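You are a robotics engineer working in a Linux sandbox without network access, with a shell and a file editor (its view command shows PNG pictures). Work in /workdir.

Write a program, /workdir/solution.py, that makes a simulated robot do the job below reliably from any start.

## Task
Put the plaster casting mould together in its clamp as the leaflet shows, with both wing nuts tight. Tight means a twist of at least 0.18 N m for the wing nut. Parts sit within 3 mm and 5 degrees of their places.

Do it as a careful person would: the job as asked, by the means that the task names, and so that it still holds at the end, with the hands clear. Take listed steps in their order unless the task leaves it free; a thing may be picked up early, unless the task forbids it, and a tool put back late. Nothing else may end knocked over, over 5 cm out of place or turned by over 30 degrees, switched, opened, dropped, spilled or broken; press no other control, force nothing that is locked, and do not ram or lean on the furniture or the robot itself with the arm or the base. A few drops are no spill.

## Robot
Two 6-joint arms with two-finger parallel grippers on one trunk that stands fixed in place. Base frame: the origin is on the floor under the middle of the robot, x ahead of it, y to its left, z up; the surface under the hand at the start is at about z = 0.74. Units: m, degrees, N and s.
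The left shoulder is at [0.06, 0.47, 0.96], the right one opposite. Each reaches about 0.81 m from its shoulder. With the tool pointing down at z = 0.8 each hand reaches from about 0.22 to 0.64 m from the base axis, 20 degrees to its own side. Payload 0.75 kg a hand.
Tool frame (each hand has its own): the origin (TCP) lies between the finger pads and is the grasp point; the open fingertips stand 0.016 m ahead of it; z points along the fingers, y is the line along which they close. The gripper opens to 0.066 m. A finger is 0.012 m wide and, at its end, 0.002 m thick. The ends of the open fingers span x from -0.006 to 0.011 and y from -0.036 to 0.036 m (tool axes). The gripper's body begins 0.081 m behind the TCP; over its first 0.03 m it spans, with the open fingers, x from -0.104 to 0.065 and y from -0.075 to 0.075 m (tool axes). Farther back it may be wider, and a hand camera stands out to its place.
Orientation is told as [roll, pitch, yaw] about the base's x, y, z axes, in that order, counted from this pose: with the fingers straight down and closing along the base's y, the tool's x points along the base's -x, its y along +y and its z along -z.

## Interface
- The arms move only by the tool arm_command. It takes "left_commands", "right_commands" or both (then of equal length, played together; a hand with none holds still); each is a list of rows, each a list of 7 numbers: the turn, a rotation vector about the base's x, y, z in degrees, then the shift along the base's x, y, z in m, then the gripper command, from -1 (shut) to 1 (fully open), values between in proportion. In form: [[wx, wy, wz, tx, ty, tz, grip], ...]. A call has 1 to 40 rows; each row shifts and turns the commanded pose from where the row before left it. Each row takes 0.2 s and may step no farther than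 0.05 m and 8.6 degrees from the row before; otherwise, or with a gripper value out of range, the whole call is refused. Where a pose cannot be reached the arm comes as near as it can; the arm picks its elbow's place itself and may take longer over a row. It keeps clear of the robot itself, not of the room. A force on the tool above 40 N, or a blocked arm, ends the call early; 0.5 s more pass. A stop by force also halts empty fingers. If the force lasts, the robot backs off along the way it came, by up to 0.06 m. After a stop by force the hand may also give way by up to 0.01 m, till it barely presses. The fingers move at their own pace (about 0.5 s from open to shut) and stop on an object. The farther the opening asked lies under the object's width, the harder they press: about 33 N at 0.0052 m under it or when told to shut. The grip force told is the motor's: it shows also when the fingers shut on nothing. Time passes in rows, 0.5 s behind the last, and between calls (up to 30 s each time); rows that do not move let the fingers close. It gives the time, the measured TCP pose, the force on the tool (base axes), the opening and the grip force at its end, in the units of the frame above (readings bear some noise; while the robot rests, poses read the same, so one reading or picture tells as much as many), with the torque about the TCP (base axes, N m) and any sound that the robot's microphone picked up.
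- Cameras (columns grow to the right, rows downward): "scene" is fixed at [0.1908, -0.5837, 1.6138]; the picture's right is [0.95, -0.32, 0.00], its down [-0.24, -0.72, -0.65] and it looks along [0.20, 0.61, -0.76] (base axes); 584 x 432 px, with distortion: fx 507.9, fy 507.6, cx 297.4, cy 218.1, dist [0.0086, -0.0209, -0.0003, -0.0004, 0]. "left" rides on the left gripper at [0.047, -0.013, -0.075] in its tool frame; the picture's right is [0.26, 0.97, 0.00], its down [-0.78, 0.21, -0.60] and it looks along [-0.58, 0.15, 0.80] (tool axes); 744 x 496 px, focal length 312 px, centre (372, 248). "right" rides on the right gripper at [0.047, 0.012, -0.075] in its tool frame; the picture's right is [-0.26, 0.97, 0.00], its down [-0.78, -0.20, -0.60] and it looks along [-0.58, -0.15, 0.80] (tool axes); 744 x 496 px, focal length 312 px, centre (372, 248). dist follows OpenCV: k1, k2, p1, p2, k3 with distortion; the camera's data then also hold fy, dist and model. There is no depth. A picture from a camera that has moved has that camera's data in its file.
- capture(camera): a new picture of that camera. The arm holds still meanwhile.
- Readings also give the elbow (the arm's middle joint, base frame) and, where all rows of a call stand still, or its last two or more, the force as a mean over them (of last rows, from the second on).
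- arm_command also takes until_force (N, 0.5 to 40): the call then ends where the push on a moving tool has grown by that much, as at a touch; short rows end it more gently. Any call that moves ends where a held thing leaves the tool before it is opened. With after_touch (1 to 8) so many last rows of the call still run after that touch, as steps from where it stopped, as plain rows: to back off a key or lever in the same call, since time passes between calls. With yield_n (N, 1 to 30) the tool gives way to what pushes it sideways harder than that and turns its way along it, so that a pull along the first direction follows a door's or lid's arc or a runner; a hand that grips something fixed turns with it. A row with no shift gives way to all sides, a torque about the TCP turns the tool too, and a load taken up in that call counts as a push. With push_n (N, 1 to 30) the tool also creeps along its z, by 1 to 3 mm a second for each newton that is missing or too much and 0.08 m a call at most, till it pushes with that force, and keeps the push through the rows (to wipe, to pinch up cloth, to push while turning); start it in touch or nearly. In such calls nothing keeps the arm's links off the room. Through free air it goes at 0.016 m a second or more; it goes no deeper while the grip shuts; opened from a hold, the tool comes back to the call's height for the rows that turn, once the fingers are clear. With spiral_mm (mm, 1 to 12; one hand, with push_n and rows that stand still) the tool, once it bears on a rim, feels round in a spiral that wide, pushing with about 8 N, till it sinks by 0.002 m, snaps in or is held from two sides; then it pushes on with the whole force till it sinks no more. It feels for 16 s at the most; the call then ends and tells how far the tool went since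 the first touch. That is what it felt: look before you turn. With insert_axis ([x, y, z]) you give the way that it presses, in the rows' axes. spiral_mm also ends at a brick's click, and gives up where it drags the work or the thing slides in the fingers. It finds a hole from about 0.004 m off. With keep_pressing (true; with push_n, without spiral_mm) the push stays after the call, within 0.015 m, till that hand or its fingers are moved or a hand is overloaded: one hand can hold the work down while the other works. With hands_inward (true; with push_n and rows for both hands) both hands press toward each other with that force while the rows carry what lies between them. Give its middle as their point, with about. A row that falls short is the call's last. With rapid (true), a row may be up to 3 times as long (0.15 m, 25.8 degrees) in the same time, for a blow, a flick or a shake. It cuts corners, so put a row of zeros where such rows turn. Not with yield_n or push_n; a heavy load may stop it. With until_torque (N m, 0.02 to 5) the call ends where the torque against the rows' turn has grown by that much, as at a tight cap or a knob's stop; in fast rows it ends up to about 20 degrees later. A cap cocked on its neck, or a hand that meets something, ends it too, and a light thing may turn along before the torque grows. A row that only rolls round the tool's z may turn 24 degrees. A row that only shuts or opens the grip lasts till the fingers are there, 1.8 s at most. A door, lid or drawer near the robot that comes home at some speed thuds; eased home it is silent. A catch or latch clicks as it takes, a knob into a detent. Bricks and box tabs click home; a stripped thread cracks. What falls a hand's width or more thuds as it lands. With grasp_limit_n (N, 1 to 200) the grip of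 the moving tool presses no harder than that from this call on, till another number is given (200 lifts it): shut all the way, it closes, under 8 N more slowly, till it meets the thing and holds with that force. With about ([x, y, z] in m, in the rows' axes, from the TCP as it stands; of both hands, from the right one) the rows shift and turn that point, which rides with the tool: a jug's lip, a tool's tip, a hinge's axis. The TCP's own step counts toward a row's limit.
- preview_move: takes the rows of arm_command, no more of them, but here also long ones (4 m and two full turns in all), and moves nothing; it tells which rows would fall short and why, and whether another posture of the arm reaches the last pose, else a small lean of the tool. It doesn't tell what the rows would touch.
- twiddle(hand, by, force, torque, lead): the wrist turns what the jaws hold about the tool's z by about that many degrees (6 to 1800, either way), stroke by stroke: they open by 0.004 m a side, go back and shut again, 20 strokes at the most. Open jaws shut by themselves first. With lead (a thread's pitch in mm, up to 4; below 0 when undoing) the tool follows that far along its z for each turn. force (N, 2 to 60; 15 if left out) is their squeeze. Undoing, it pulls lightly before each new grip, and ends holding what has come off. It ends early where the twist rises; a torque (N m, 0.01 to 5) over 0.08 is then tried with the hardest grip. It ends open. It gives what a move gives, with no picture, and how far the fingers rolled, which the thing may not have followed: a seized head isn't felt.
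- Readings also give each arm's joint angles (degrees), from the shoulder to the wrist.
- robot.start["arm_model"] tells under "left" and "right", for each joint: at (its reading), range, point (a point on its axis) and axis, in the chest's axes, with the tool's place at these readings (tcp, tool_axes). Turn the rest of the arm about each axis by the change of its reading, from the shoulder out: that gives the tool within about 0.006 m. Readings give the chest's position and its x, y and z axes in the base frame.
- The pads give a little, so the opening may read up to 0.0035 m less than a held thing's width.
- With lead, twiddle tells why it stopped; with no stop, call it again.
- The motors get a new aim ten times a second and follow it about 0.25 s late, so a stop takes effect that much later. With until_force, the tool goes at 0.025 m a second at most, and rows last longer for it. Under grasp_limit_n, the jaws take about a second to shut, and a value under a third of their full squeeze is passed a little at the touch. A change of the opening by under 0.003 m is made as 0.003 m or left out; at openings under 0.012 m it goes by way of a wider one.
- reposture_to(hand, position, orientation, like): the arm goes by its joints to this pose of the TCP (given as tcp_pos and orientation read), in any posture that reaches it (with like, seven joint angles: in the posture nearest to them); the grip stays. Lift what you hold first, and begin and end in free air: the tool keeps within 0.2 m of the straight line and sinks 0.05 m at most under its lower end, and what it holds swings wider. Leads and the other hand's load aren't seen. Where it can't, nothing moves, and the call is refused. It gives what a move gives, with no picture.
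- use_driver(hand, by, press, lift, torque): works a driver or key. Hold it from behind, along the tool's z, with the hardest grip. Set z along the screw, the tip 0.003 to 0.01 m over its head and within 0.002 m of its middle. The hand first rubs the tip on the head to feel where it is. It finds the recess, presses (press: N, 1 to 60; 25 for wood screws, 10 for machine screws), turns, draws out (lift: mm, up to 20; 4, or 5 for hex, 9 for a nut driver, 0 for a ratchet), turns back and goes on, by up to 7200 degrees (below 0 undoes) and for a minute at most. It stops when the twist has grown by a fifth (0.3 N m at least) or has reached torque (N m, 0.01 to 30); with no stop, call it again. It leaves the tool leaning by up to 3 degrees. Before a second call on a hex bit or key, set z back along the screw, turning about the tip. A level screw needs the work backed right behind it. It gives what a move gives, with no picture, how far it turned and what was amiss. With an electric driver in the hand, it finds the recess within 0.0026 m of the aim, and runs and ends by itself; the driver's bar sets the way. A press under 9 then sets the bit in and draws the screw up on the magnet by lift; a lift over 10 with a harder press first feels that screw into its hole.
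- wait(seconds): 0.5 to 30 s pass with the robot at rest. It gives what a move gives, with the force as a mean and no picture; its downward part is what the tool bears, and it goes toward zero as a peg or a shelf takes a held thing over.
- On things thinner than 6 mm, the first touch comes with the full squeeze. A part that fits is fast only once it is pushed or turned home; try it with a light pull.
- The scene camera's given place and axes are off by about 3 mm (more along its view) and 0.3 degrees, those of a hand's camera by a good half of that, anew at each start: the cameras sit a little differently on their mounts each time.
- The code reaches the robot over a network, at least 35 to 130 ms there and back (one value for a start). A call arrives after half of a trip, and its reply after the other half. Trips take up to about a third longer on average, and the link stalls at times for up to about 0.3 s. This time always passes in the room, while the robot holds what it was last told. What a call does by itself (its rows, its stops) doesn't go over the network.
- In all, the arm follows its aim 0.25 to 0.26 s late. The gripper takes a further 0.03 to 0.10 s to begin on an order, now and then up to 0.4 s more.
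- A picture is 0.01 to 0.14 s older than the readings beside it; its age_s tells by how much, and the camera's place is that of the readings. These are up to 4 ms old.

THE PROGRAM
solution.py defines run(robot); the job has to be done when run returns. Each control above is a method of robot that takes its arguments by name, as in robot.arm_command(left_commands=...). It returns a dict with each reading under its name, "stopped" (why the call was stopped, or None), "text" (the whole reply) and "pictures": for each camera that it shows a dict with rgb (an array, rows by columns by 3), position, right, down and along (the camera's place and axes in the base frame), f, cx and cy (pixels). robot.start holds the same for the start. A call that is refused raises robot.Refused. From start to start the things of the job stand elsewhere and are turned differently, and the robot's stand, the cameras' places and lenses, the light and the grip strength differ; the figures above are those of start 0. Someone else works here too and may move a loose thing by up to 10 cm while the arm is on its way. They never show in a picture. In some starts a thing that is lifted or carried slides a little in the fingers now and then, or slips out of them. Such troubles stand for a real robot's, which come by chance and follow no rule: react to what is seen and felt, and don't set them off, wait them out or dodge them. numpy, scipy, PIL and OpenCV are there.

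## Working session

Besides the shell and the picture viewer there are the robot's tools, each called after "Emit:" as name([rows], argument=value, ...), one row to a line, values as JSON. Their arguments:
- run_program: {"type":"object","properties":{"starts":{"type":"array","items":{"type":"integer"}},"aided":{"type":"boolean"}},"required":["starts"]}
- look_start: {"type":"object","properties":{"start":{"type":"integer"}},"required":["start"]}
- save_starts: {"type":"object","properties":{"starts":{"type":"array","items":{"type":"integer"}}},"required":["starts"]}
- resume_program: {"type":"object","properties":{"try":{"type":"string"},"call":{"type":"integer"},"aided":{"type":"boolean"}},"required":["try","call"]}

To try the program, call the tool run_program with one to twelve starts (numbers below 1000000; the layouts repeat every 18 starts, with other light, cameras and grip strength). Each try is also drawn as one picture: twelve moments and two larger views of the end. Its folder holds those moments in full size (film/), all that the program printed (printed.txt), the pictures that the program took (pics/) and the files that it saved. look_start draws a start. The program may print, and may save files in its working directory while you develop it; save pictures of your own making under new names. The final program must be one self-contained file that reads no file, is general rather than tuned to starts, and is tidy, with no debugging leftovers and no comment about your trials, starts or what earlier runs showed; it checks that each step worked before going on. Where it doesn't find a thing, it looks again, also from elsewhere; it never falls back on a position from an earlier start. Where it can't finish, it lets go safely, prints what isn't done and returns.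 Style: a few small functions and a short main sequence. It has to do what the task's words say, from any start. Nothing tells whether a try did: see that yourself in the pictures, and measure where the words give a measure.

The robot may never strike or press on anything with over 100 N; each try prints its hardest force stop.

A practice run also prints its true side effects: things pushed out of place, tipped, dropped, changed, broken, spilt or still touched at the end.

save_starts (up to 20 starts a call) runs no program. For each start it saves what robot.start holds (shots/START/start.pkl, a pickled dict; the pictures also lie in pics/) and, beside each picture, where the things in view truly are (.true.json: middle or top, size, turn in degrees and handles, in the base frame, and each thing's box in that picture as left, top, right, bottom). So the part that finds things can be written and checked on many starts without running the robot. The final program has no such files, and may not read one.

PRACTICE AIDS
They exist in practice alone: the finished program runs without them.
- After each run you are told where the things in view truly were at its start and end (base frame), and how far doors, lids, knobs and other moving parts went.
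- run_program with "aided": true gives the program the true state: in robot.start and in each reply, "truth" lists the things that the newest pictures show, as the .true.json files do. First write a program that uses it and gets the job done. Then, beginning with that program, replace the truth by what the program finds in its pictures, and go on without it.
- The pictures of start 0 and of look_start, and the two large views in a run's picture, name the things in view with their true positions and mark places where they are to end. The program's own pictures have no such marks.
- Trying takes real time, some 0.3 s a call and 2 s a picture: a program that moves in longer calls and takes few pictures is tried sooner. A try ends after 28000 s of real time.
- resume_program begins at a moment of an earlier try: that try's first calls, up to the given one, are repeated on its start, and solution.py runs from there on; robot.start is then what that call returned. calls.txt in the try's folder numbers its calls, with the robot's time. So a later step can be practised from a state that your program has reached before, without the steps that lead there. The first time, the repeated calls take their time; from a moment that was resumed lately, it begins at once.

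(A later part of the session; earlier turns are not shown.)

```bash
cd /workdir; cat src/p8_main.py; cat src/p6z_tipped.py; cat build.py 2>/dev/null || cat dev/build.py
```

```text
# ---------------------------------------------------------------- the job

def withdraw(cell):
    """Put down whatever is held and take both hands out of the way."""
    for action in (set_down, Cell.park):
        try:
            action(cell)
        except Trouble as trouble:
            print(f"While withdrawing, {trouble}.")


def run(robot):
    cell = Cell(robot)
    try:
        cell.survey()
        fetch_early(cell)
        for step in STEPS:
            assemble(cell, step)
        fasten(cell)
        print("The mould is together and both wing nuts are tight.")
    except Trouble as trouble:
        missing = [step.name for step in STEPS if not seated(cell, step)]
        print(f"Stopped: {trouble}. Not done: {', '.join(missing + ['tightening'])}.")
    withdraw(cell)


# ---------------------------------------------------------------- parts that have tipped over

PRESS, HOVER = 7, 4
ANGLES = np.array(list(product(range(-30, 31, 10), range(2, 56, 10), (0, 180))))
ATTITUDES = np.array([turn("x", lean) @ turn("y", -tilt) @ turn("z", flip) @ DOWN @ shift(*-TIP) for lean, tilt, flip in ANGLES])
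Stroke = namedtuple("Stroke", "cost arm tool way", defaults=(np.inf, None, None, None))


def stroke(cell, side, point, heading, way):
    """The cheapest way to set the shut fingertips on a point and take them through pairs of a shift and a pace."""
    tools = shift(*point) @ turn("z", heading) @ ATTITUDES
    ends = [tools, shift(*way[-1][0]) @ tools]
    table = np.array([sum(take_costs(arm, T, np.eye(4)) for T in ends) / 2 for arm in cell.arms])
    table += np.square((ANGLES[:, :2] - [0, 12]) / 15).sum(1)
    for a, k in cheapest(table, lambda a, k: all(fits(cell, cell.arms[a], side, T[k], 0) for T in ends)):
        return Stroke(table[a, k], cell.arms[a], tools[k], way)
    return Stroke()


def raising_way(on_back):
    return [(0, -PRESS, 0.06), (6, -PRESS, 0.1), (46, -13, 1)]


def raising(cell, side, T):
    """The stroke that rolls a side, lying at T, over the edge of its sole till it stands."""
    on_back, ahead = T[2, 1] < 0, -unit(T[:3, 2] * [1, 1, 0])
    edge = shift(y=44.8 if on_back else 15.6)
    standing = T @ edge @ turn("x", 90 if on_back else -85) @ inv(edge)
    if any(clearance(side.shape, standing, *obstacle) < 10 for obstacle in cell.obstacles(but=[side])):
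        return Stroke()
    way = [(forth * ahead + [0, 0, rise], pace) for forth, rise, pace in raising_way(on_back)]
    return stroke(cell, side, carry(T, np.array([0, 22.6 if on_back else 44.8, 5])), bearing(-ahead), way)


def dragging(cell, side):
    """The stroke that draws a lying side to where it is clearly easier to raise, if any."""
    def hardship(move):
        far = min(norm(shoulder - point - move) for shoulder in SHOULDER.values())
        return min(raising(cell, side, shift(*move) @ T).cost, far / 10) + norm(move) / 100

    T, obstacles, options = side.pose(), cell.obstacles(but=[side]), []
    point = carry(T, np.array([0, 26.5 if T[2, 1] < 0 else 44.8, 35]))
    room = min(12, *(clearance(side.shape, T, *obstacle) - 1 for obstacle in obstacles))
    for direction in range(0, 360, 20):
        for distance in range(30, 300, 30):
            move = turn("z", direction)[:3, 0] * distance
            if (point + move)[0] < 320 or any(clearance(side.shape, shift(*move) @ T, *body) < room for body in obstacles):
                break
            options.append((hardship(move), move))
    heading, now = bearing(point - SHOULDER[cell.nearest_arm(point).hand]), hardship(np.zeros(3))
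    strokes = (stroke(cell, side, point, heading, [(move * share - [0, 0, PRESS], 0.06) for share in np.linspace(0, 1, 12)])
               for cost, move in sorted(options, key=lambda option: option[0]) if cost < now - 2)
    return next((s for s in strokes if s.arm), Stroke())


def raise_side(cell, side):
    """Stand a side up with the fingertips, as it is too big to grasp when it lies; or first drag it to a better place."""
    cell.margin = 3
    best = dragging(cell, side)
    best = best if best.arm else raising(cell, side, side.pose())
    if not best.arm:
        raise Trouble("a side has tipped over out of reach")
    arm, tool = best.arm, inv(side.pose()) @ best.tool
    arm.opening = 0
    with suppress(Trouble):
        if close_in(cell, arm, side, inv(side.pose()) @ shift(z=HOVER) @ best.tool):
            moves, paces = zip(*best.way)
            arm.follow([arm.aim(shift(*move) @ side.pose() @ tool) for move in moves], paces)
            side.put(shift(*moves[-1]) @ side.pose(), FIRM)
        arm.slide(arm.within_reach(shift(z=20) @ arm.tool.pose() @ shift(z=-BACK_OFF)))
    arm.opening = WIDEST
    side.lose()
    cell.find([side])


def raise_nut(cell, nut):
    """Take a nut by its wing tips and turn it upright, or nearly so; or first lay it where that can be done."""
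    cell.margin = 2
    spots = free_spots(cell, nut, seats(cell, next_step(cell, nut)))
    targets = [Target(spot.local @ shift(z=9.6 * abs(np.sin(np.radians(lean)))) @ turn("y", lean), spot.cost / 4 + abs(lean) / 10)
               for spot in spots for lean in range(-30, 31, 15)]
    poses = np.array([spot.local @ turn("z", flip) @ FALLEN["nut"][0] for spot in spots for flip in (0, 180)])
    turning = [g for g in grasps("lying nut") if g.firm and g.pose[2, 2] < -0.2]
    table = np.array([[take_costs(arm, poses, g.pose) + g.cost for g in turning] for arm in cell.arms])
    targets += [Target(poses[p], 15 + table[a, g, p]) for a, g, p in cheapest(
        table, lambda a, g, p: fits(cell, cell.arms[a], nut, poses[p] @ turning[g].pose, WIDEST), SHORTLIST)]
    move = best_move(cell, nut, targets)
    if not move.arm:
        raise Trouble("a wing nut has tipped over out of reach")
    carry_out(cell, move)
import sys,glob
parts=[open(f).read() for f in sorted(glob.glob('/workdir/src/p*.py'))]
if len(sys.argv)>1: parts+=[open('/workdir/dev/tail.py').read()]+[open('/workdir/dev/'+a).read() for a in sys.argv[1:]]
src=''.join(parts); compile(src,'solution.py','exec'); open('/workdir/solution.py','w').write(src); print(src.count('\n'),'lines')
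```

```bash
cd /workdir; cat src/p1_shapes.py src/p3_arm.py
```

```text
"""Put the casting mould together in its clamp and tighten both wing nuts.

Models of the parts are fitted to the edges in the pictures. The same fit calibrates the arms,
so every pick and every placing is steered by what the hand's camera has just seen.
Lengths are in mm and angles in degrees; heights count from the table top.
"""
from collections import namedtuple
from contextlib import suppress
from functools import lru_cache
from itertools import islice, product

import cv2
import numpy as np
from numpy.linalg import inv, norm
from scipy.spatial.transform import Rotation

TABLE_HEIGHT = 740
TABLE, PLASTER, PINE, TEAK, STEEL, SHADE, BLACK, ROOM = range(8)


class Trouble(Exception):
    """A step that could not be done."""


# ---------------------------------------------------------------- poses

def unit(v):
    return v / np.maximum(norm(v, axis=-1, keepdims=True), 1e-12)


def shift(x=0.0, y=0.0, z=0.0):
    T = np.eye(4)
    T[:3, 3] = x, y, z
    return T


def twist(v):
    """The pose for a shift and a rotation vector."""
    T = shift(*v[:3])
    T[:3, :3] = cv2.Rodrigues(np.radians(v[3:]))[0]
    return T


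def untwist(T):
    return np.r_[T[:3, 3], Rotation.from_matrix(T[:3, :3]).as_rotvec(degrees=True)]


def turn(axis, angle):
    return twist(np.eye(6)[3 + "xyz".index(axis)] * angle)


def bearing(v):
    return np.degrees(np.arctan2(v[1], v[0]))


def carry(T, points):
    return points @ T[:3, :3].T + T[:3, 3]


def upright(T):
    """The nearest pose that stands on the table."""
    return shift(*T[:2, 3]) @ turn("z", bearing([T[0, 0] + T[1, 1], T[1, 0] - T[0, 1]]))


def lever(points):
    """How points move under a small twist about the origin."""
    swing = np.radians(np.cross(np.eye(3), points[..., None, :])).swapaxes(-1, -2)
    return np.concatenate([np.broadcast_to(np.eye(3), swing.shape), swing], -1)


def adjoint(T):
    """Takes a small twist in the frame T to one about the origin."""
    R = T[:3, :3]
    return np.block([[R, -lever(T[:3, 3])[:, 3:] @ R], [np.zeros((3, 3)), R]])


DOWN = turn("y", 180)


# ---------------------------------------------------------------- shapes

class Block:
    """A convex solid between two polygons, less its holes."""

    def __init__(self, low, high, stuff=None, holes=()):
        self.low, self.high = low, high = np.array(low, float), np.array(high, float)
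        self.stuff, self.holes = stuff, holes
        caps = [np.cross(p, np.roll(p, -1, 0)).sum(0) for p in (low, high)]
        normals = unit(np.vstack([np.cross(np.roll(low, -1, 0) - low, high - low), *caps]))
        on = np.vstack([low, low[0], high[0]])
        self.normals = normals * np.sign(((on - (low + high).mean(0) / 2) * normals).sum(1))[:, None]
        self.offsets = (self.normals * on).sum(1)

    def gap(self, points):
        """Roughly how far points lie outside the solid."""
        outside = (points @ self.normals.T - self.offsets).max(-1)
        return np.max([outside] + [-hole.gap(points) for hole in self.holes], 0)

    def span(self, origin, rays, grow=0.0):
        """Where rays enter and leave the solid, and the normals there."""
        slope = rays @ self.normals.T
        slope[np.abs(slope) < 1e-9] = 1e-9
        t = (self.offsets + grow - self.normals @ origin) / slope
        enter, leave = np.where(slope < 0, t, -1e4), np.where(slope > 0, t, 1e4)
        return enter.max(1), leave.min(1), self.normals[enter.argmax(1)], self.normals[leave.argmin(1)]

    def edges(self, step):
        """Rows of point, direction and, on a curved wall, the normals on either side."""
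        k = len(self.low)
        pair = np.c_[self.normals[:k], np.roll(self.normals[:k], 1, 0)]
        curved = (pair[:, :3] * pair[:, 3:]).sum(1, keepdims=True) > 0.9
        start = np.vstack([self.low, self.high, self.low])
        along = np.vstack([np.roll(self.low, -1, 0), np.roll(self.high, -1, 0), self.high]) - start
        counts = np.maximum(1, np.round(norm(along, axis=1) / step)).astype(int)
        i = np.repeat(np.arange(3 * k), counts)
        share = np.concatenate([(np.arange(n) + 0.5) / n for n in counts])[:, None]
        return np.c_[start[i] + share * along[i], unit(along)[i], np.vstack([0 * pair, 0 * pair, pair * curved])[i]]


class Shape:
    """Blocks, with points along their edges. A block of no material only marks room to keep out of."""

    def __init__(self, *blocks, step=3.0):
        self.blocks, self.step = blocks, step
        rows = [(b, np.vstack([c.edges(step) for c in (b, *b.holes)])) for b in blocks if b.stuff is not None]
        self.edges = np.vstack([e[b.gap(e[:, :3]) < 0.03] for b, e in rows])
        self.points = self.edges[:, :3]
        self.centre = (self.points.min(0) + self.points.max(0)) / 2
        self.radius = norm(self.points - self.centre, axis=1).max() + step
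        (x0, y0, z0), (x1, y1, _) = self.points.min(0), self.points.max(0)
        self.sole = np.array(rect(x0, x1, y0, y1, z0))

    def gap(self, points):
        points = points[norm(points - self.centre, axis=1) < self.radius + 30]
        return min(block.gap(points).min(initial=30) for block in self.blocks)


def clearance(shape, T, other, other_T):
    """Roughly the least distance between two shapes, up to 30 mm."""
    if norm(carry(T, shape.centre) - carry(other_T, other.centre)) > shape.radius + other.radius + 30:
        return 30
    between = inv(T) @ other_T
    return min(shape.gap(carry(between, other.points)), other.gap(carry(inv(between), shape.points)))


def rect(x0, x1, y0, y1, z):
    return [[x1, y0, z], [x1, y1, z], [x0, y1, z], [x0, y0, z]]


def box(x0, x1, y0, y1, z0, z1, stuff=BLACK, holes=()):
    return Block(rect(x0, x1, y0, y1, z0), rect(x0, x1, y0, y1, z1), stuff, holes)


def square(a, b, z0, z1, stuff=None, holes=()):
    return Block(rect(-a, a, -a, a, z0), rect(-b, b, -b, b, z1), stuff, holes)


def cone(r0, r1, z0, z1, stuff=None, holes=(), x=0, y=0, n=32):
    a = np.arange(n) * 2 * np.pi / n
    low, high = (np.c_[x + r * np.cos(a), y + r * np.sin(a), np.full(n, z)] for r, z in ((r0, z0), (r1, z1)))
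    return Block(low, high, stuff, holes)


def mitred(inner, outer, z):
    return [(outer, outer, z), (-outer, outer, z), (-inner, inner, z), (inner, inner, z)]


BOARD_TOP, FOOT_FLOOR, SIDE_HEIGHT, RECESS, COLLAR_HEIGHT, BAR_HEIGHT = 18, 14, 70, 6, 22, 12
ROD_Y, ROD_TOP = 85, 145
CAVITY = cone(22, 31, 0, SIDE_HEIGHT)
WING = np.array([(9.8, 1), (14.4, 5.4), (19.6, 11.5), (19.4, 16.3), (18.5, 18.4), (15.8, 20.3), (10.8, 18.6), (7.1, 10.7)])
SHAPES = {
    "clamp": Shape(
        box(-78, 78, -115.2, 115.2, 0, 16.7, PINE),
        Block(rect(-78, 78, -115.2, 115.2, 16.7), rect(-76.7, 76.7, -113.9, 113.9, BOARD_TOP), PINE),
        square(67.7, 67.7, BOARD_TOP, 23.5, TEAK, [square(57, 57, BOARD_TOP, 22), square(57, 58.7, 22, 23.5)]),
        *[cone(3.6, 3.6, 24.8, ROD_TOP - 0.5, STEEL, y=y, n=24) for y in (ROD_Y, -ROD_Y)],
        *[cone(7.3, 7.3, BOARD_TOP, 24.8, STEEL, y=y, n=6) for y in (ROD_Y, -ROD_Y)], step=4),
    "leaflet": Shape(
        Block(rect(0, 2, -210, 210, 0), rect(148, 150, -210, 210, 257), PLASTER),
        Block(rect(0, 200, -210, 210, 0), rect(148, 200, -210, 210, 257)), step=10),
    "foot": Shape(
        square(56, 56, 0, 19.8, PLASTER, [square(45.5, 45.5, FOOT_FLOOR, 18), square(45.5, 47.5, 18, 19.8)]),
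        cone(20.8, 20.8, FOOT_FLOOR, 27, PLASTER), cone(20.8, 19, 27, 29, PLASTER)),
    "side": Shape(
        Block(mitred(15.56, 44.8, 0), mitred(21.83, 44.8, 68.9), PLASTER, [CAVITY]),
        Block(mitred(21.83, 44.8, 68.9), mitred(21.93, 43.8, SIDE_HEIGHT), PLASTER, [CAVITY])),
    "collar": Shape(square(56, 56, 0, COLLAR_HEIGHT, PLASTER, [
        square(47.5, 45.5, 0, 2), square(45.5, 45.5, 2, RECESS), cone(30, 34, RECESS, COLLAR_HEIGHT)])),
    "bar": Shape(box(-24.9, 24.9, -103, 103, 0, BAR_HEIGHT, TEAK, [
        cone(14.9, 14.9, 0, BAR_HEIGHT), *[cone(4.6, 4.6, 0, BAR_HEIGHT, y=y, n=16) for y in (ROD_Y, -ROD_Y)]])),
    "nut": Shape(
        cone(9.6, 7.6, 0, 10.6, SHADE, [cone(4.4, 4.4, 0, 10.6, n=16)], n=24),
        *[Block(*(np.c_[np.full(len(WING), x), s * WING[:, 0], WING[:, 1]] for x in (-1.8, 1.8)), SHADE)
          for s in (1, -1)], step=2),
}
TABLE_TOP = Shape(box(-500, 1500, -1500, 1500, -50, 0, TABLE), step=1000), np.eye(4)
FOREARM_SHAPE = Shape(box(0, 190, -22, 22, -15, 15), box(190, 320, -38, 38, -22, 22), step=8)
FINGER = [(16.4, -1.6, 8.3, 0.2, 1.7), (-30, -17.7, 17.6, 4.5, 22), (-75, -29, 26.6, 8.7, 27)]


@lru_cache(None)
def fingers(width):
    """Both fingers in the tool's frame, from the tips back."""
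    outlines = [[rect(x0, x1, s * (width / 2 + inner), s * (width / 2 + outer), z)
                 for z, x0, x1, inner, outer in FINGER] for s in (1, -1)]
    return Shape(*[Block(a, b, BLACK) for finger in outlines for a, b in zip(finger, finger[1:])])


@lru_cache(None)
def gripper(width, hand):
    """The fingers with the gripper's body, its cameras and the wrist."""
    camera = -12 if hand == "left" else 12
    return Shape(*fingers(width).blocks, box(-30, 25, -76, 76, -105, -75), box(-104, -35, -22, 22, -128, -82),
                 box(25, 62, camera - 11, camera + 11, -100, -66), cone(33, 33, -215, -105, n=8), step=6)


# ---------------------------------------------------------------- the arms

SHOULDER = {"left": np.array([60, 470, 220]), "right": np.array([60, -470, 220])}
SIGNS = {"left": np.array([-1, 1, 1, -1, 1, -1]), "right": np.ones(6)}
LINKS = [(0, 0, 0), (0, 0, 0), (60, 0, 300), (300, 0, 0), (0, 0, 0), (0, 0, 0)]
JOINT_AXES = "zyyxyx"
UPPER_ARM, FOREARM, HAND, REACH = np.hypot(60, 300), 300, 199.7, 603
LIMITS = np.array([(-120, -80, 20, -165, 12, -165), (120, 68, 165, 165, 120, 165)])
STOPS = np.array([(-175, -104, 18, -174, 5, -174), (175, 69.8, 177, 174, 125.5, 174)])
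FRICTION = np.array([0.2, 0.6, 0.15, 0, 0, 0])
WIDEST, TIP = 66, np.array([3.4, 0, 16])
LEVEL = np.array([1, 1, 0.35])


def links(hand, q):
    """The frames of the six joints and of the tool."""
    frames = [shift(*SHOULDER[hand])]
    for link, axis, angle in zip(LINKS, JOINT_AXES, SIGNS[hand] * q - [0, 0, 90, 0, 0, 0]):
        frames.append(frames[-1] @ shift(*link) @ turn(axis, angle))
    return frames[1:] + [frames[-1] @ turn("y", 90) @ shift(z=HAND)]


def wrist(hand, T):
    return T[..., :3, 3] - HAND * T[..., :3, 2] - SHOULDER[hand]


def joints(hand, T):
    """The joint angles for one tool pose or for many."""
    w = wrist(hand, T)
    d = np.minimum(norm(w, axis=-1), UPPER_ARM + FOREARM - 0.5)
    swing, rise = np.arctan2(w[..., 1], w[..., 0]), np.arctan2(w[..., 2], norm(w[..., :2], axis=-1))
    upper, lower = (np.arccos((a * a + d * d - b * b) / (2 * a * d)) for a, b in ((UPPER_ARM, FOREARM), (FOREARM, UPPER_ARM)))
    shoulder, pitch = np.arctan2(300, 60) - rise - upper, lower - rise
    x = np.stack([np.cos(swing) * np.cos(pitch), np.sin(swing) * np.cos(pitch), -np.sin(pitch)], -1)
    y = np.stack([-np.sin(swing), np.cos(swing), 0 * swing], -1)
    M = np.stack([x, y, np.cross(x, y)], -2) @ T[..., :3, :3]
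    angles = [swing, shoulder, pitch + np.pi / 2 - shoulder, np.arctan2(M[..., 1, 2], -M[..., 2, 2]),
              np.arccos(M[..., 0, 2].clip(-1, 1)), np.arctan2(M[..., 0, 1], -M[..., 0, 0])]
    return SIGNS[hand] * np.degrees(np.stack(angles, -1))


def between(A, B, steps):
    """Poses along the straight way from A to B."""
    return [A @ twist(untwist(inv(A) @ B) * (k + 1) / steps) for k in range(steps)]


class Linkage(Frame):
    """Where the joint readings put the tool; its states are the errors of those readings."""

    def __init__(self, belief, hand):
        super().__init__(belief)
        self.hand, self.q = hand, None
        belief.restart(self.i, np.array([1, 1, 2, 2, 2, 2.5]))

    def frames(self):
        return links(self.hand, self.q + self.belief.mean[self.i])

    def pose(self):
        return self.frames()[-1]

    def sway(self):
        sway = np.zeros((6, STATES))
        columns = [adjoint(T)[:, 3 + "xyz".index(axis)] for T, axis in zip(self.frames(), JOINT_AXES)]
        sway[:, self.i] = np.array(columns).T * SIGNS[self.hand]
        return sway


class Arm:
    """Moves one tool to true poses, making up for friction and for the errors of the readings."""

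    def __init__(self, robot, belief, hand):
        self.robot, self.hand, self.load = robot, hand, None
        self.linkage = Linkage(belief, hand)
        self.tool = Frame(belief).put(np.eye(4), FIRM, self.linkage)
        self.fingers = Thing(belief, "fingers").put(np.eye(4), FIRM, self.tool)
        self.read(robot.start)
        self.mount = inv(links(hand, self.linkage.q)[-1]) @ camera_pose(robot.start["pictures"][hand])
        self.camera = Frame(belief).put(self.mount, loose(1.8, 0.2), self.tool)
        self.command, self.heading, self.opening, self.in_step = self.linkage.q, np.zeros(6), WIDEST, False
        self.seen_at = np.zeros(6)

    def read(self, reply):
        T = shift(*(1000 * np.array(reply[self.hand + "_tcp_pos"]) - [0, 0, TABLE_HEIGHT]))
        roll, pitch, yaw = reply[self.hand + "_orientation"]
        self.linkage.q = joints(self.hand, T @ turn("z", yaw) @ turn("y", pitch) @ turn("x", roll) @ DOWN)
        self.width, self.reply = 1000 * reply[self.hand + "_gripper_width"], reply
        self.fingers.shape = fingers(round(self.width, 1))

    def aim(self, T):
        """The joint readings at which the tool truly is at T."""
        return joints(self.hand, T @ inv(self.tool.local())) - self.linkage.belief.mean[self.linkage.i]

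    def true(self, q):
        return links(self.hand, q + self.linkage.belief.mean[self.linkage.i])[-1] @ self.tool.local()

    def reaches(self, T):
        q = self.aim(T)
        return (norm(wrist(self.hand, T), axis=-1) <= REACH + 0.5) & ((q > LIMITS[0]) & (q < LIMITS[1])).all(-1)

    def body(self, T, opening):
        """The hand at T and the forearm behind it, as shapes with their poses."""
        return [(gripper(round(opening), self.hand), T), (FOREARM_SHAPE, links(self.hand, joints(self.hand, T))[2])]

    def viewpoint(self, point, distance, tilt, roll=0, swing=0):
        """The tool pose from which the camera sees a point, clear of the fingers."""
        return (shift(*point) @ turn("z", swing + bearing(point - SHOULDER[self.hand])) @ turn("y", -tilt)
                @ turn("z", roll) @ DOWN @ shift(*-carry(self.mount, distance * unit(np.array([0, -0.4, 1])))))

    def within_reach(self, T):
        """T, drawn level toward the shoulder as far as needed."""
        w = wrist(self.hand, T)
        excess = max(0, norm(w[:2]) - np.sqrt(max(0, (REACH - 2) ** 2 - w[2] ** 2)))
        return shift(*(-excess * unit(w[:2]))) @ T

    def rows(self, goal, pace):
        """Rows that take the command to the joint angles goal."""
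        for count in range(1, 400):
            poses = [links(self.hand, q)[-1] for q in np.linspace(self.command, goal, count + 1)]
            steps = np.array([np.r_[untwist(B @ inv(A))[3:], (B - A)[:3, 3] / 1000] for A, B in zip(poses, poses[1:])])
            roll_only = np.allclose(goal[:5], self.command[:5])
            if (norm(steps[:, :3], axis=1).max() <= pace * (23 if roll_only else 8.4)
                    and norm(steps[:, 3:], axis=1).max() <= pace * 0.048):
                break
        self.command = goal
        return [[*map(float, step), self.opening * 2 / WIDEST - 1] for step in steps]

    def send(self, rows, **options):
        """Play rows; gives whether the arm got through them."""
        for k in range(0, len(rows), 40):
            self.read(self.robot.arm_command(**{self.hand + "_commands": rows[k:k + 40]}, **options))
            astray = k + 40 >= len(rows) and np.abs(self.command - self.linkage.q).max() > 8
            dropped = self.load and self.width < 0.8
            if self.reply["stopped"] or "push_n" in options or astray or dropped:
                self.command, self.heading, self.in_step = self.linkage.q, np.zeros(6), False
                if dropped:
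                    thing, self.load = self.load, None
                    thing.lose()
                    raise Trouble(f"the {thing.kind} has slipped out of the hand")
                return False
        return True

    def follow(self, path, pace=0.8):
        """Pass through a list of joint readings; a joint that turns back first takes up its friction."""
        rows, at = [], self.linkage.q
        sag = self.command - at - FRICTION * self.heading
        for q, pace in zip(path, np.broadcast_to(pace, len(path))):
            self.heading = np.where(np.abs(q - at) > 0.08, np.sign(q - at), self.heading)
            rows += self.rows((q + sag + FRICTION * self.heading).clip(*STOPS), pace)
            at = q
        return self.send(rows)

    def slide(self, *goals):
        """Go straight from pose to pose; a push that the hand exerts is kept."""
        poses = [self.tool.pose(), *goals]
        return self.follow([self.aim(T) for A, B in zip(poses, goals) for T in between(A, B, int(1 + norm((B - A)[:3, 3]) // 8))])

    def miss(self, goal, points):
        """How far points of the tool are from where goal has them; height counts less."""
        return (carry(goal, points) - carry(self.tool.pose(), points)) * LEVEL

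    def correct(self, goal, points):
        """One step toward goal; the wrist does the fine part."""
        step = self.aim(goal) - self.linkage.q
        step[:3] *= np.abs(step[:3]) > (0.25, 0.15, 0.4)
        slope = lever(carry(self.tool.pose(), points)) @ self.linkage.sway()[:, self.linkage.i]
        slope = (slope * LEVEL[:, None]).reshape(-1, 6)
        left, own = self.miss(goal, points).ravel() - slope @ step, slope[:, 3:]
        step[3:] += np.linalg.solve(own.T @ own + 0.2 * len(points) * np.eye(3), own.T @ left).clip(-1.5, 1.5)
        self.follow([self.linkage.q + step * [1, 1, 1, 0.75, 0.75, 0.75]])

    def settle(self, goal, points, tolerance):
        """Go straight to a pose and correct till the points are in place; gives whether they came near."""
        self.slide(goal)
        for k in range(8):
            miss = norm(self.miss(goal, points), axis=1).max()
            if miss < tolerance * (1 + k / 10) or k == 7 or self.reply["stopped"]:
                return miss < 2 * tolerance
            self.correct(goal, points)

    def grip(self, opening):
        self.opening = float(opening)
        self.send(self.rows(self.command, 1) * 2)

    def synchronise(self):
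        """In free air, make the robot's commanded pose known again after a stop."""
        if not self.in_step:
            self.command, self.heading, self.in_step = self.linkage.q, np.zeros(6), True
            with suppress(self.robot.Refused):
                self.read(self.robot.reposture_to(
                    hand=self.hand, position=self.reply[self.hand + "_tcp_pos"],
                    orientation=self.reply[self.hand + "_orientation"], like=self.reply[self.hand + "_joint angles"]))
```

```bash
cd /workdir; cat src/p4_cell.py src/p5_plan.py
```

```text
# ---------------------------------------------------------------- looking and moving about

KINDS = ["clamp", "leaflet", "foot", "collar", "bar", "side", "side", "side", "side", "nut", "nut"]
PARKED = np.array([65, -20, 105, 0, 95, 0])
PLAY = {"foot": flat(0.7, 0.5), "side": flat(0.4, 0.4), "collar": flat(0.5, 0.4),
        "bar": np.array([0.7, 0.7, 0.2, 0.2, 0.2, 0.4]), "nut": np.array([0.15, 0.15, 0.4, 0.2, 0.2, 6])}
SLIP = np.array([1, 0.4, 1, 1, 1.5, 1.2])


class Cell:
    """The robot and everything that it knows of its table."""

    def __init__(self, robot):
        self.robot, self.belief = robot, Belief()
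        self.things = [Thing(self.belief, kind) for kind in KINDS]
        self.clamp, self.foot, self.parts = self.things[0], self.things[2], self.things[2:]
        self.margin, self.reserved = 5, []
        self.arms = [Arm(robot, self.belief, hand) for hand in SHOULDER]
        self.scene = Frame(self.belief).put(camera_pose(robot.start["pictures"]["scene"]), loose(3, 0.3))

    def capture(self, arm):
        if arm is None:
            return View(self.robot.capture(camera="scene")["pictures"]["scene"], self.scene, self.things)
        picture = self.robot.capture(camera=arm.hand)["pictures"][arm.hand]
        arm.linkage.q = joints(arm.hand, camera_pose(picture) @ inv(arm.mount))
        if np.abs(arm.linkage.q - arm.seen_at).max() > 0.05:
            arm.tool.put(np.eye(4), loose(0.7, 0.15), arm.linkage)
            arm.linkage.drift(np.full(6, 0.06))
        arm.seen_at = arm.linkage.q
        return View(picture, arm.camera, self.things + [a.fingers for a in self.arms])

    def other(self, arm):
        return self.arms[arm is self.arms[0]]

    def look(self, arm=None, seek=()):
        """Take a picture and bring what is known up to date; search it for lost things of the kinds in seek."""
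        view = self.capture(arm)
        if arm and not arm.load:
            measure(view, arm.fingers)
        for thing in sorted(view.known(), key=lambda t: t.parent is not None and not t.seat):
            if thing.kind in ("leaflet", "fingers"):
                continue
            if thing.seat:
                thing.rattle(PLAY[thing.kind])
            elif thing.parent is None and thing is not self.clamp:
                thing.drift(flat(1.5, 1.5, thing.pose()))
            thing.score = measure(view, thing)
            if thing.seat and thing.kind == "nut" and arm and (thing.score or 1) < 0.7:
                measure_from([view], thing, [thing.local() @ turn("z", a) for a in range(0, 180, 15)], PLAY["nut"])
            if thing.score is not None and thing.parent is None and thing is not self.clamp:
                thing.lost = thing.score < (NEEDED[thing.kind] if thing.lost else TRUSTED)
        moved = {t.kind for t in self.things if t.lost and t.score is not None}
        for kind in sorted(moved | set(seek), key=KINDS.index):
            search(view, [t for t in self.things if t.kind == kind and t.lost])
        return view

    def obstacles(self, but=()):
        held = [arm.load for arm in self.arms]
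        return self.reserved + [(t.shape, t.pose()) for t in self.things
                                if t.anchor is not None and t not in held and t not in but]

    def room(self, arm, T, obstacles):
        """The least distance of the hand, with what it holds, from the obstacles."""
        moving = arm.body(T, max(arm.width, arm.opening))
        if arm.load:
            moving.append((arm.load.shape, T @ arm.load.local()))
        return min(clearance(*body, *obstacle) for body in moving for obstacle in obstacles + [TABLE_TOP])

    def way(self, arm, goal, level):
        """Joint readings that lead up to a level, across and down to goal."""
        legs = []
        for T in (arm.tool.pose(), goal):
            rise = max(0, level - T[2, 3])
            legs.append([arm.aim(T)] + [arm.aim(arm.within_reach(shift(z=z) @ T)).clip(*STOPS)
                                        for z in np.linspace(0, rise, 2 + int(rise // 25))[1:] if rise])
        a, b = legs[0][-1], legs[1][-1]
        count = 2 + int((np.abs(b - a) / [3.5, 3.5, 5, 7, 7, 7]).max())
        return legs[0][1:] + list(np.linspace(a, b, count))[1:] + legs[1][-2::-1]

    def travel(self, arm, goal, margin=22):
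        """Go to a pose by the lowest way that is clear, or else by the clearest."""
        arm.synchronise()
        other = self.other(arm)
        obstacles, ends = self.obstacles() + other.body(other.tool.pose(), other.opening), [arm.tool.pose(), goal]
        tight = [self.room(arm, T, obstacles) - 2 for T in ends]

        def spare(q):
            T = arm.true(q)
            needed = min(margin, *(room + 0.1 * norm(untwist(inv(E) @ T)) for room, E in zip(tight, ends)))
            return self.room(arm, T, obstacles) - needed

        best = -np.inf, None
        for level in (0, 90, 130, 170, 210, 250, 290, 340):
            path = self.way(arm, goal, level)
            least = min(0, *map(spare, path))
            best = max(best, (least - level / 200, path), key=lambda b: b[0])
            if least == 0:
                break
        path, careful = best[1], 0
        while careful < len(path) and self.room(arm, arm.true(path[-1 - careful]), obstacles) < margin + 5:
            careful += 1
        split = len(path) - careful
        for part, pace in ((path[:split], 0.65 if arm.load else 0.9), (path[split:], 0.25)):
            if not arm.follow(part, pace):
                raise Trouble("the arm was stopped on its way")

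    def park(self, but=None):
        for arm in self.arms:
            if arm is not but and np.abs(arm.linkage.q - PARKED).max() > 5:
                self.travel(arm, arm.true(PARKED))

    def look_at(self, arm, point, distance, roll=0, tilt=0, seek=()):
        """Look at a point from above, or as nearly so as the arm reaches."""
        self.park(but=arm)
        for lean in range(tilt, 70, 5):
            T = arm.viewpoint(point, distance, lean, roll)
            if arm.reaches(T) and self.room(arm, T, self.obstacles()) > 25:
                self.travel(arm, T)
                return self.look(arm, seek)
        return None

    def watch(self, arm, thing, pose, tools):
        """Bring the other hand's camera to where it best sees a thing at a pose while arm works at these tool poses."""
        watcher, points = self.other(arm), carry(pose, thing.shape.points[::7])
        obstacles = self.obstacles(but=[thing]) + [body for T in tools for body in arm.body(T, arm.opening)]
        best, watcher.opening = (np.inf, None), WIDEST
        for distance, tilt, swing in product((230, 270, 320, 380), (25, 40, 55), (-30, -15, 0, 15, 30)):
            T = watcher.viewpoint(carry(pose, thing.shape.centre) * [1, 1, 0.8], distance, tilt, swing=swing)
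            cost = distance / 100 + ((tilt - 40) / 25) ** 2 + (swing / 50) ** 2
            if cost < best[0] and watcher.reaches(T) and self.room(watcher, T, obstacles) > 28:
                eye = (T @ watcher.mount)[:3, 3]
                hidden = cast(obstacles, eye, unit(points - eye))[0] < norm(points - eye, axis=1) - 2
                best = min(best, (cost + 4 * hidden.mean(), T), key=lambda b: b[0])
        if best[1] is not None:
            self.travel(watcher, best[1])

    def nearest_arm(self, point):
        return min(self.arms, key=lambda arm: norm(SHOULDER[arm.hand] - point))

    def find(self, things):
        """Look for lost things with the scene camera, then with the hands: at any leads, and all over the table."""
        def missing():
            return {thing.kind for thing in things if thing.lost}

        def visits(lead):
            return sum(norm(lead.place - place) < 40 for place in visited)

        if not missing():
            return
        leads, visited = [Lead(0.7, t.kind, t.middle()) for t in things if t.lost and t.anchor is not None], []
        leads += [Lead(0.36, None, np.array([x, y, 0])) for y in (-150, -400, 100, 350, 550) for x in (400, 620)]
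        self.park()
        view = self.look(seek=missing())
        while missing() and len(visited) < 26:
            found = [thing.middle() for thing in self.parts if not thing.lost]
            leads = [lead for lead in leads + (view.leads if view else [])
                     if not lead.kind or lead.kind in missing() and all(norm(lead.place - p) > 25 for p in found)]
            lead = max(leads, key=lambda lead: lead.score - 0.2 * visits(lead))
            distance, roll = min(330, 170 + 1.5 * SHAPES[lead.kind or "clamp"].radius), (0, 70, -70)[visits(lead) % 3]
            view = self.look_at(self.nearest_arm(lead.place), lead.place, distance, roll, 10, missing())
            visited.append(lead.place)
        for thing in things:
            if thing.lost:
                thing.put(None, FIRM)

    def survey(self):
        """Find the clamp, calibrate both arms on it, and find the parts."""
        self.park()
        self.look(seek=KINDS)
        self.find([self.clamp])
        if self.clamp.lost:
            raise Trouble("the clamp was not found")
        for arm in self.arms:
            good = 0
            for distance, roll, tilt in ((380, 0, 0), (320, 50, 0), (300, -50, 20), (350, 90, 0), (330, -20, 10)):
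                if good < 3 and self.look_at(arm, self.clamp.pose()[:3, 3], distance, roll, tilt, seek=KINDS):
                    good += (self.clamp.score or 0) >= TRUSTED
        self.find(self.parts)


# ---------------------------------------------------------------- choosing grasps

BACK_OFF, REGRASP, DEAD_END, SHORTLIST = 45, 2.5, 40, 40
Pinch = namedtuple("Pinch", "place direction width opening cost slant lean past", defaults=(0, 0, 0, 0))
PINCHES = {
    "foot": [Pinch((0, 0, 15), a, 42, 62, past=5) for a in range(0, 180, 15)],
    "side": [Pinch((0, 37, z), 0, 16, 36, cost, slant=40, lean=20) for z, cost in ((53, 0), (58, 1.5))],
    "collar": [Pinch(carry(turn("z", a), np.array([0, 43, 8.5])), a, 24, 44, slant=30) for a in range(0, 360, 90)],
    "bar": [Pinch((0, y, 3), 90, 50, 66, (y / 30) ** 2, slant=16) for y in range(-60, 61, 15)]
    + [Pinch((x, 0, 3), 90, 10, 24, cost=5, lean=20) for x in (-20, 20)],
    "nut": [Pinch((0, 0, 7), 0, 38, 58, slant=20, lean=15, past=5)]
    + [Pinch((0, 0, 2.5), a, 18, 52, cost=2, lean=10, past=7) for a in range(60, 121, 5)]
    + [Pinch((0, y, 10), 90, 4, 22, cost=3, slant=24, lean=10, past=5) for y in (-17, 17)],
    "lying nut": [Pinch((12, 0, 1), 0, 38, 52, slant=24, past=5)],
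}


class Grasp:
    """The tool tilts about the line of the jaws. To reach far it may also slant or lean; the part then gives way."""

    def __init__(self, pinch, rest, flip, tilt, slant, lean):
        self.width, self.tilt, self.slant, self.lean = pinch.width, tilt, slant, lean
        self.opening = min(WIDEST, round(pinch.opening + (abs(slant) + abs(lean)) * (pinch.width > 10) / 2))
        x, y, z = pinch.place
        z = max(z, min(z, 2.5) + self.opening / 2 * abs(np.sin(np.radians(lean)))) + 5.5 * abs(np.sin(np.radians(tilt)))
        self.at = inv(rest) @ shift(x, y, z) @ turn("z", pinch.direction + flip)
        self.firm = slant == 0 and abs(lean) <= 5 and pinch.width > 5
        self.awkward = (max(0, abs(tilt) - 30) / 8) ** 2 + pinch.cost  # What it costs more to seat a part so.
        self.cost = pinch.cost + (tilt / 30) ** 2 + abs(slant) / 4 + abs(lean) / 3
        self.past = pinch.past * np.sin(np.radians(tilt))  # Tilted fingers reach past the middle of a round part.
        self.pose = self.skewed(1)

    def skewed(self, share):
        return (self.at @ turn("z", share * self.slant) @ shift(x=-self.past)
                @ turn("x", share * self.lean) @ turn("y", self.tilt) @ DOWN @ shift(*-TIP))


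@lru_cache(None)
def grasps(kind):
    rest = FALLEN["nut"][0] if kind == "lying nut" else np.eye(4)
    return [Grasp(pinch, rest, *angles) for pinch in PINCHES[kind] for angles in product(
        (0, 180), range(-55, 56, 5), np.unique(np.linspace(-pinch.slant, pinch.slant, 9)), range(-pinch.lean, pinch.lean + 1, 5))]


def discourage(kind, grasp):
    """Make grasps like one that has failed dearer."""
    for other in grasps(kind):
        other.cost += 1.5 * (other.width == grasp.width and abs(other.tilt - grasp.tilt) <= 10)


class Target:
    """Where a part may go, the cost of going there, and how high above it a part that misses would land."""

    def __init__(self, local, cost, step=None, base=None):
        self.local, self.cost, self.step, self.base = local, cost, step, base
        self.rim, self.outward = (step.rim, step.outward) if step else (0, 0)

    def pose(self, height=0, outward=0):
        return shift(z=height) @ (self.base.pose() if self.base else np.eye(4)) @ self.local @ shift(y=outward)

    def above(self):
        return self.pose(self.rim + 16, 2 * self.outward)


def strain(arm, tools, above):
    """What it costs an arm to work at these tool poses and at those above them; infinite if it can't."""
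    q = arm.aim(tools)
    stretch = np.maximum(*(norm(wrist(arm.hand, T), axis=-1) for T in (tools, above)))
    fine = (stretch < REACH - 2) & ((q > LIMITS[0]) & (q < LIMITS[1])).all(-1)
    cost = (np.maximum(0, stretch - 575) / 20) ** 2 + (q[..., 3] / 90) ** 2 + (q[..., 5] / 130) ** 4 + (20 / q[..., 4]) ** 2
    return np.where(fine, cost, np.inf)


def take_costs(arm, poses, grasp):
    return strain(arm, poses @ grasp, shift(z=20) @ poses @ grasp)


def put_costs(arm, targets, tools):
    """For each target and each of these grasps, the cost of putting the part there."""
    poses, above = (np.array(column)[:, None] @ tools for column in zip(*((t.pose(), t.above()) for t in targets)))
    return strain(arm, poses, above) + [[t.cost] for t in targets]


def fits(cell, arm, thing, T, opening):
    """Whether the opened hand has room at T and on its way there."""
    obstacles = cell.obstacles(but=[thing]) + [TABLE_TOP]
    return all(clearance(*body, *obstacle) > cell.margin for back in (5, BACK_OFF)
               for body in arm.body(T @ shift(z=-back), opening) for obstacle in obstacles)


def can_take(cell, arm, thing, grasp):
    return (clearance(gripper(grasp.opening - 5, arm.hand), grasp.pose, thing.shape, np.eye(4)) > -0.1
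            and fits(cell, arm, thing, thing.pose() @ grasp.pose, grasp.opening))


def let_go(width):
    return min(WIDEST, round(width + 12))


def cheapest(table, allowed, count=1):
    """The indices of the lowest finite entries of a table that are allowed."""
    order = np.argsort(table, None)[:min(15 * SHORTLIST, np.isfinite(table).sum())]
    return list(islice((i for i in zip(*np.unravel_index(order, table.shape)) if allowed(*i)), count))


def free_spots(cell, thing, seats):
    """Targets on the table; the best are those from which a part can be taken to a seat with a new grasp."""
    firm = [g for g in grasps(thing.kind) if g.firm]
    table = np.array([put_costs(arm, seats, np.array([g.pose for g in firm])) + [g.cost + g.awkward for g in firm]
                      for arm in cell.arms])
    endings = cheapest(table, lambda a, s, g: fits(
        cell, cell.arms[a], thing, seats[s].pose() @ firm[g].pose, let_go(firm[g].width)), SHORTLIST)
    poses = np.array([shift(x, y) @ turn("z", yaw) @ shift(*-thing.shape.centre[:2]) for x in range(320, 620, 55)
                      for y in range(-400, 401, 50) for yaw in range(0, SYMMETRY[thing.kind], 30)])
    onward = np.min([np.full(len(poses), DEAD_END)] + [
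        table[a, s, g] + take_costs(cell.arms[a], poses, firm[g].pose) for a, s, g in endings], 0)
    obstacles = cell.obstacles(but=[thing])
    return [Target(T, REGRASP + cost) for T, cost in zip(poses, onward)
            if carry(T, thing.shape.sole)[:, 0].min() > 280
            and all(clearance(thing.shape, T, *obstacle) >= 30 for obstacle in obstacles)]


def best_target(cell, arm, thing, tool, width, targets):
    """The cheapest target for a part in this grasp, with its cost."""
    table = put_costs(arm, targets, tool[None])[:, 0] if targets else np.zeros(0)
    for (t,) in cheapest(table, lambda t: fits(cell, arm, thing, targets[t].pose() @ tool, let_go(width))):
        return table[t], targets[t]
    return np.inf, None


Move = namedtuple("Move", "cost thing arm grasp targets", defaults=(np.inf, None, None, None, None))


def access(cell, thing):
    """The least cost of taking a part at all."""
    options = grasps(thing.kind)
    table = np.array([take_costs(arm, thing.pose(), np.array([g.pose for g in options])) + [g.cost for g in options]
                      for arm in cell.arms])
    return min([np.inf] + [table[i] for i in cheapest(table, lambda a, g: can_take(cell, cell.arms[a], thing, options[g]))])


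def best_move(cell, thing, targets):
    """The cheapest way to take a part to one of the targets."""
    best, seating = Move(), any(t.step for t in targets)
    usable = [g for g in grasps("lying " * bool(tipped(thing.pose())) + thing.kind) if g.firm or not seating]
    tools = np.array([g.pose for g in usable])
    for arm in cell.arms if targets else ():
        taking = take_costs(arm, thing.pose(), tools) + [g.cost + seating * g.awkward for g in usable]
        least = taking + (put_costs(arm, targets, tools).min(0) if seating else min(t.cost for t in targets))
        for (g,) in cheapest(least, lambda g: can_take(cell, arm, thing, usable[g]), SHORTLIST):
            if least[g] < best.cost:
                cost = taking[g] + best_target(cell, arm, thing, tools[g], usable[g].width, targets)[0]
                best = Move(cost, thing, arm, usable[g], targets) if cost < best.cost else best
    return best


def plan(cell, things, seats):
    """The best next move of one of the things: to a seat, or to a spot where it can be grasped better."""
    for cell.margin in (5, 3, 1):
        moves = [best_move(cell, thing, seats) for thing in things]
        if min(move.cost for move in moves) > REGRASP + 2:
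            moves += [best_move(cell, thing, free_spots(cell, thing, seats)) for thing in things]
        best = min(moves, key=lambda move: move.cost)
        if best.cost < DEAD_END:
            return best
    raise Trouble(f"the {things[0].kind} is out of reach")
```

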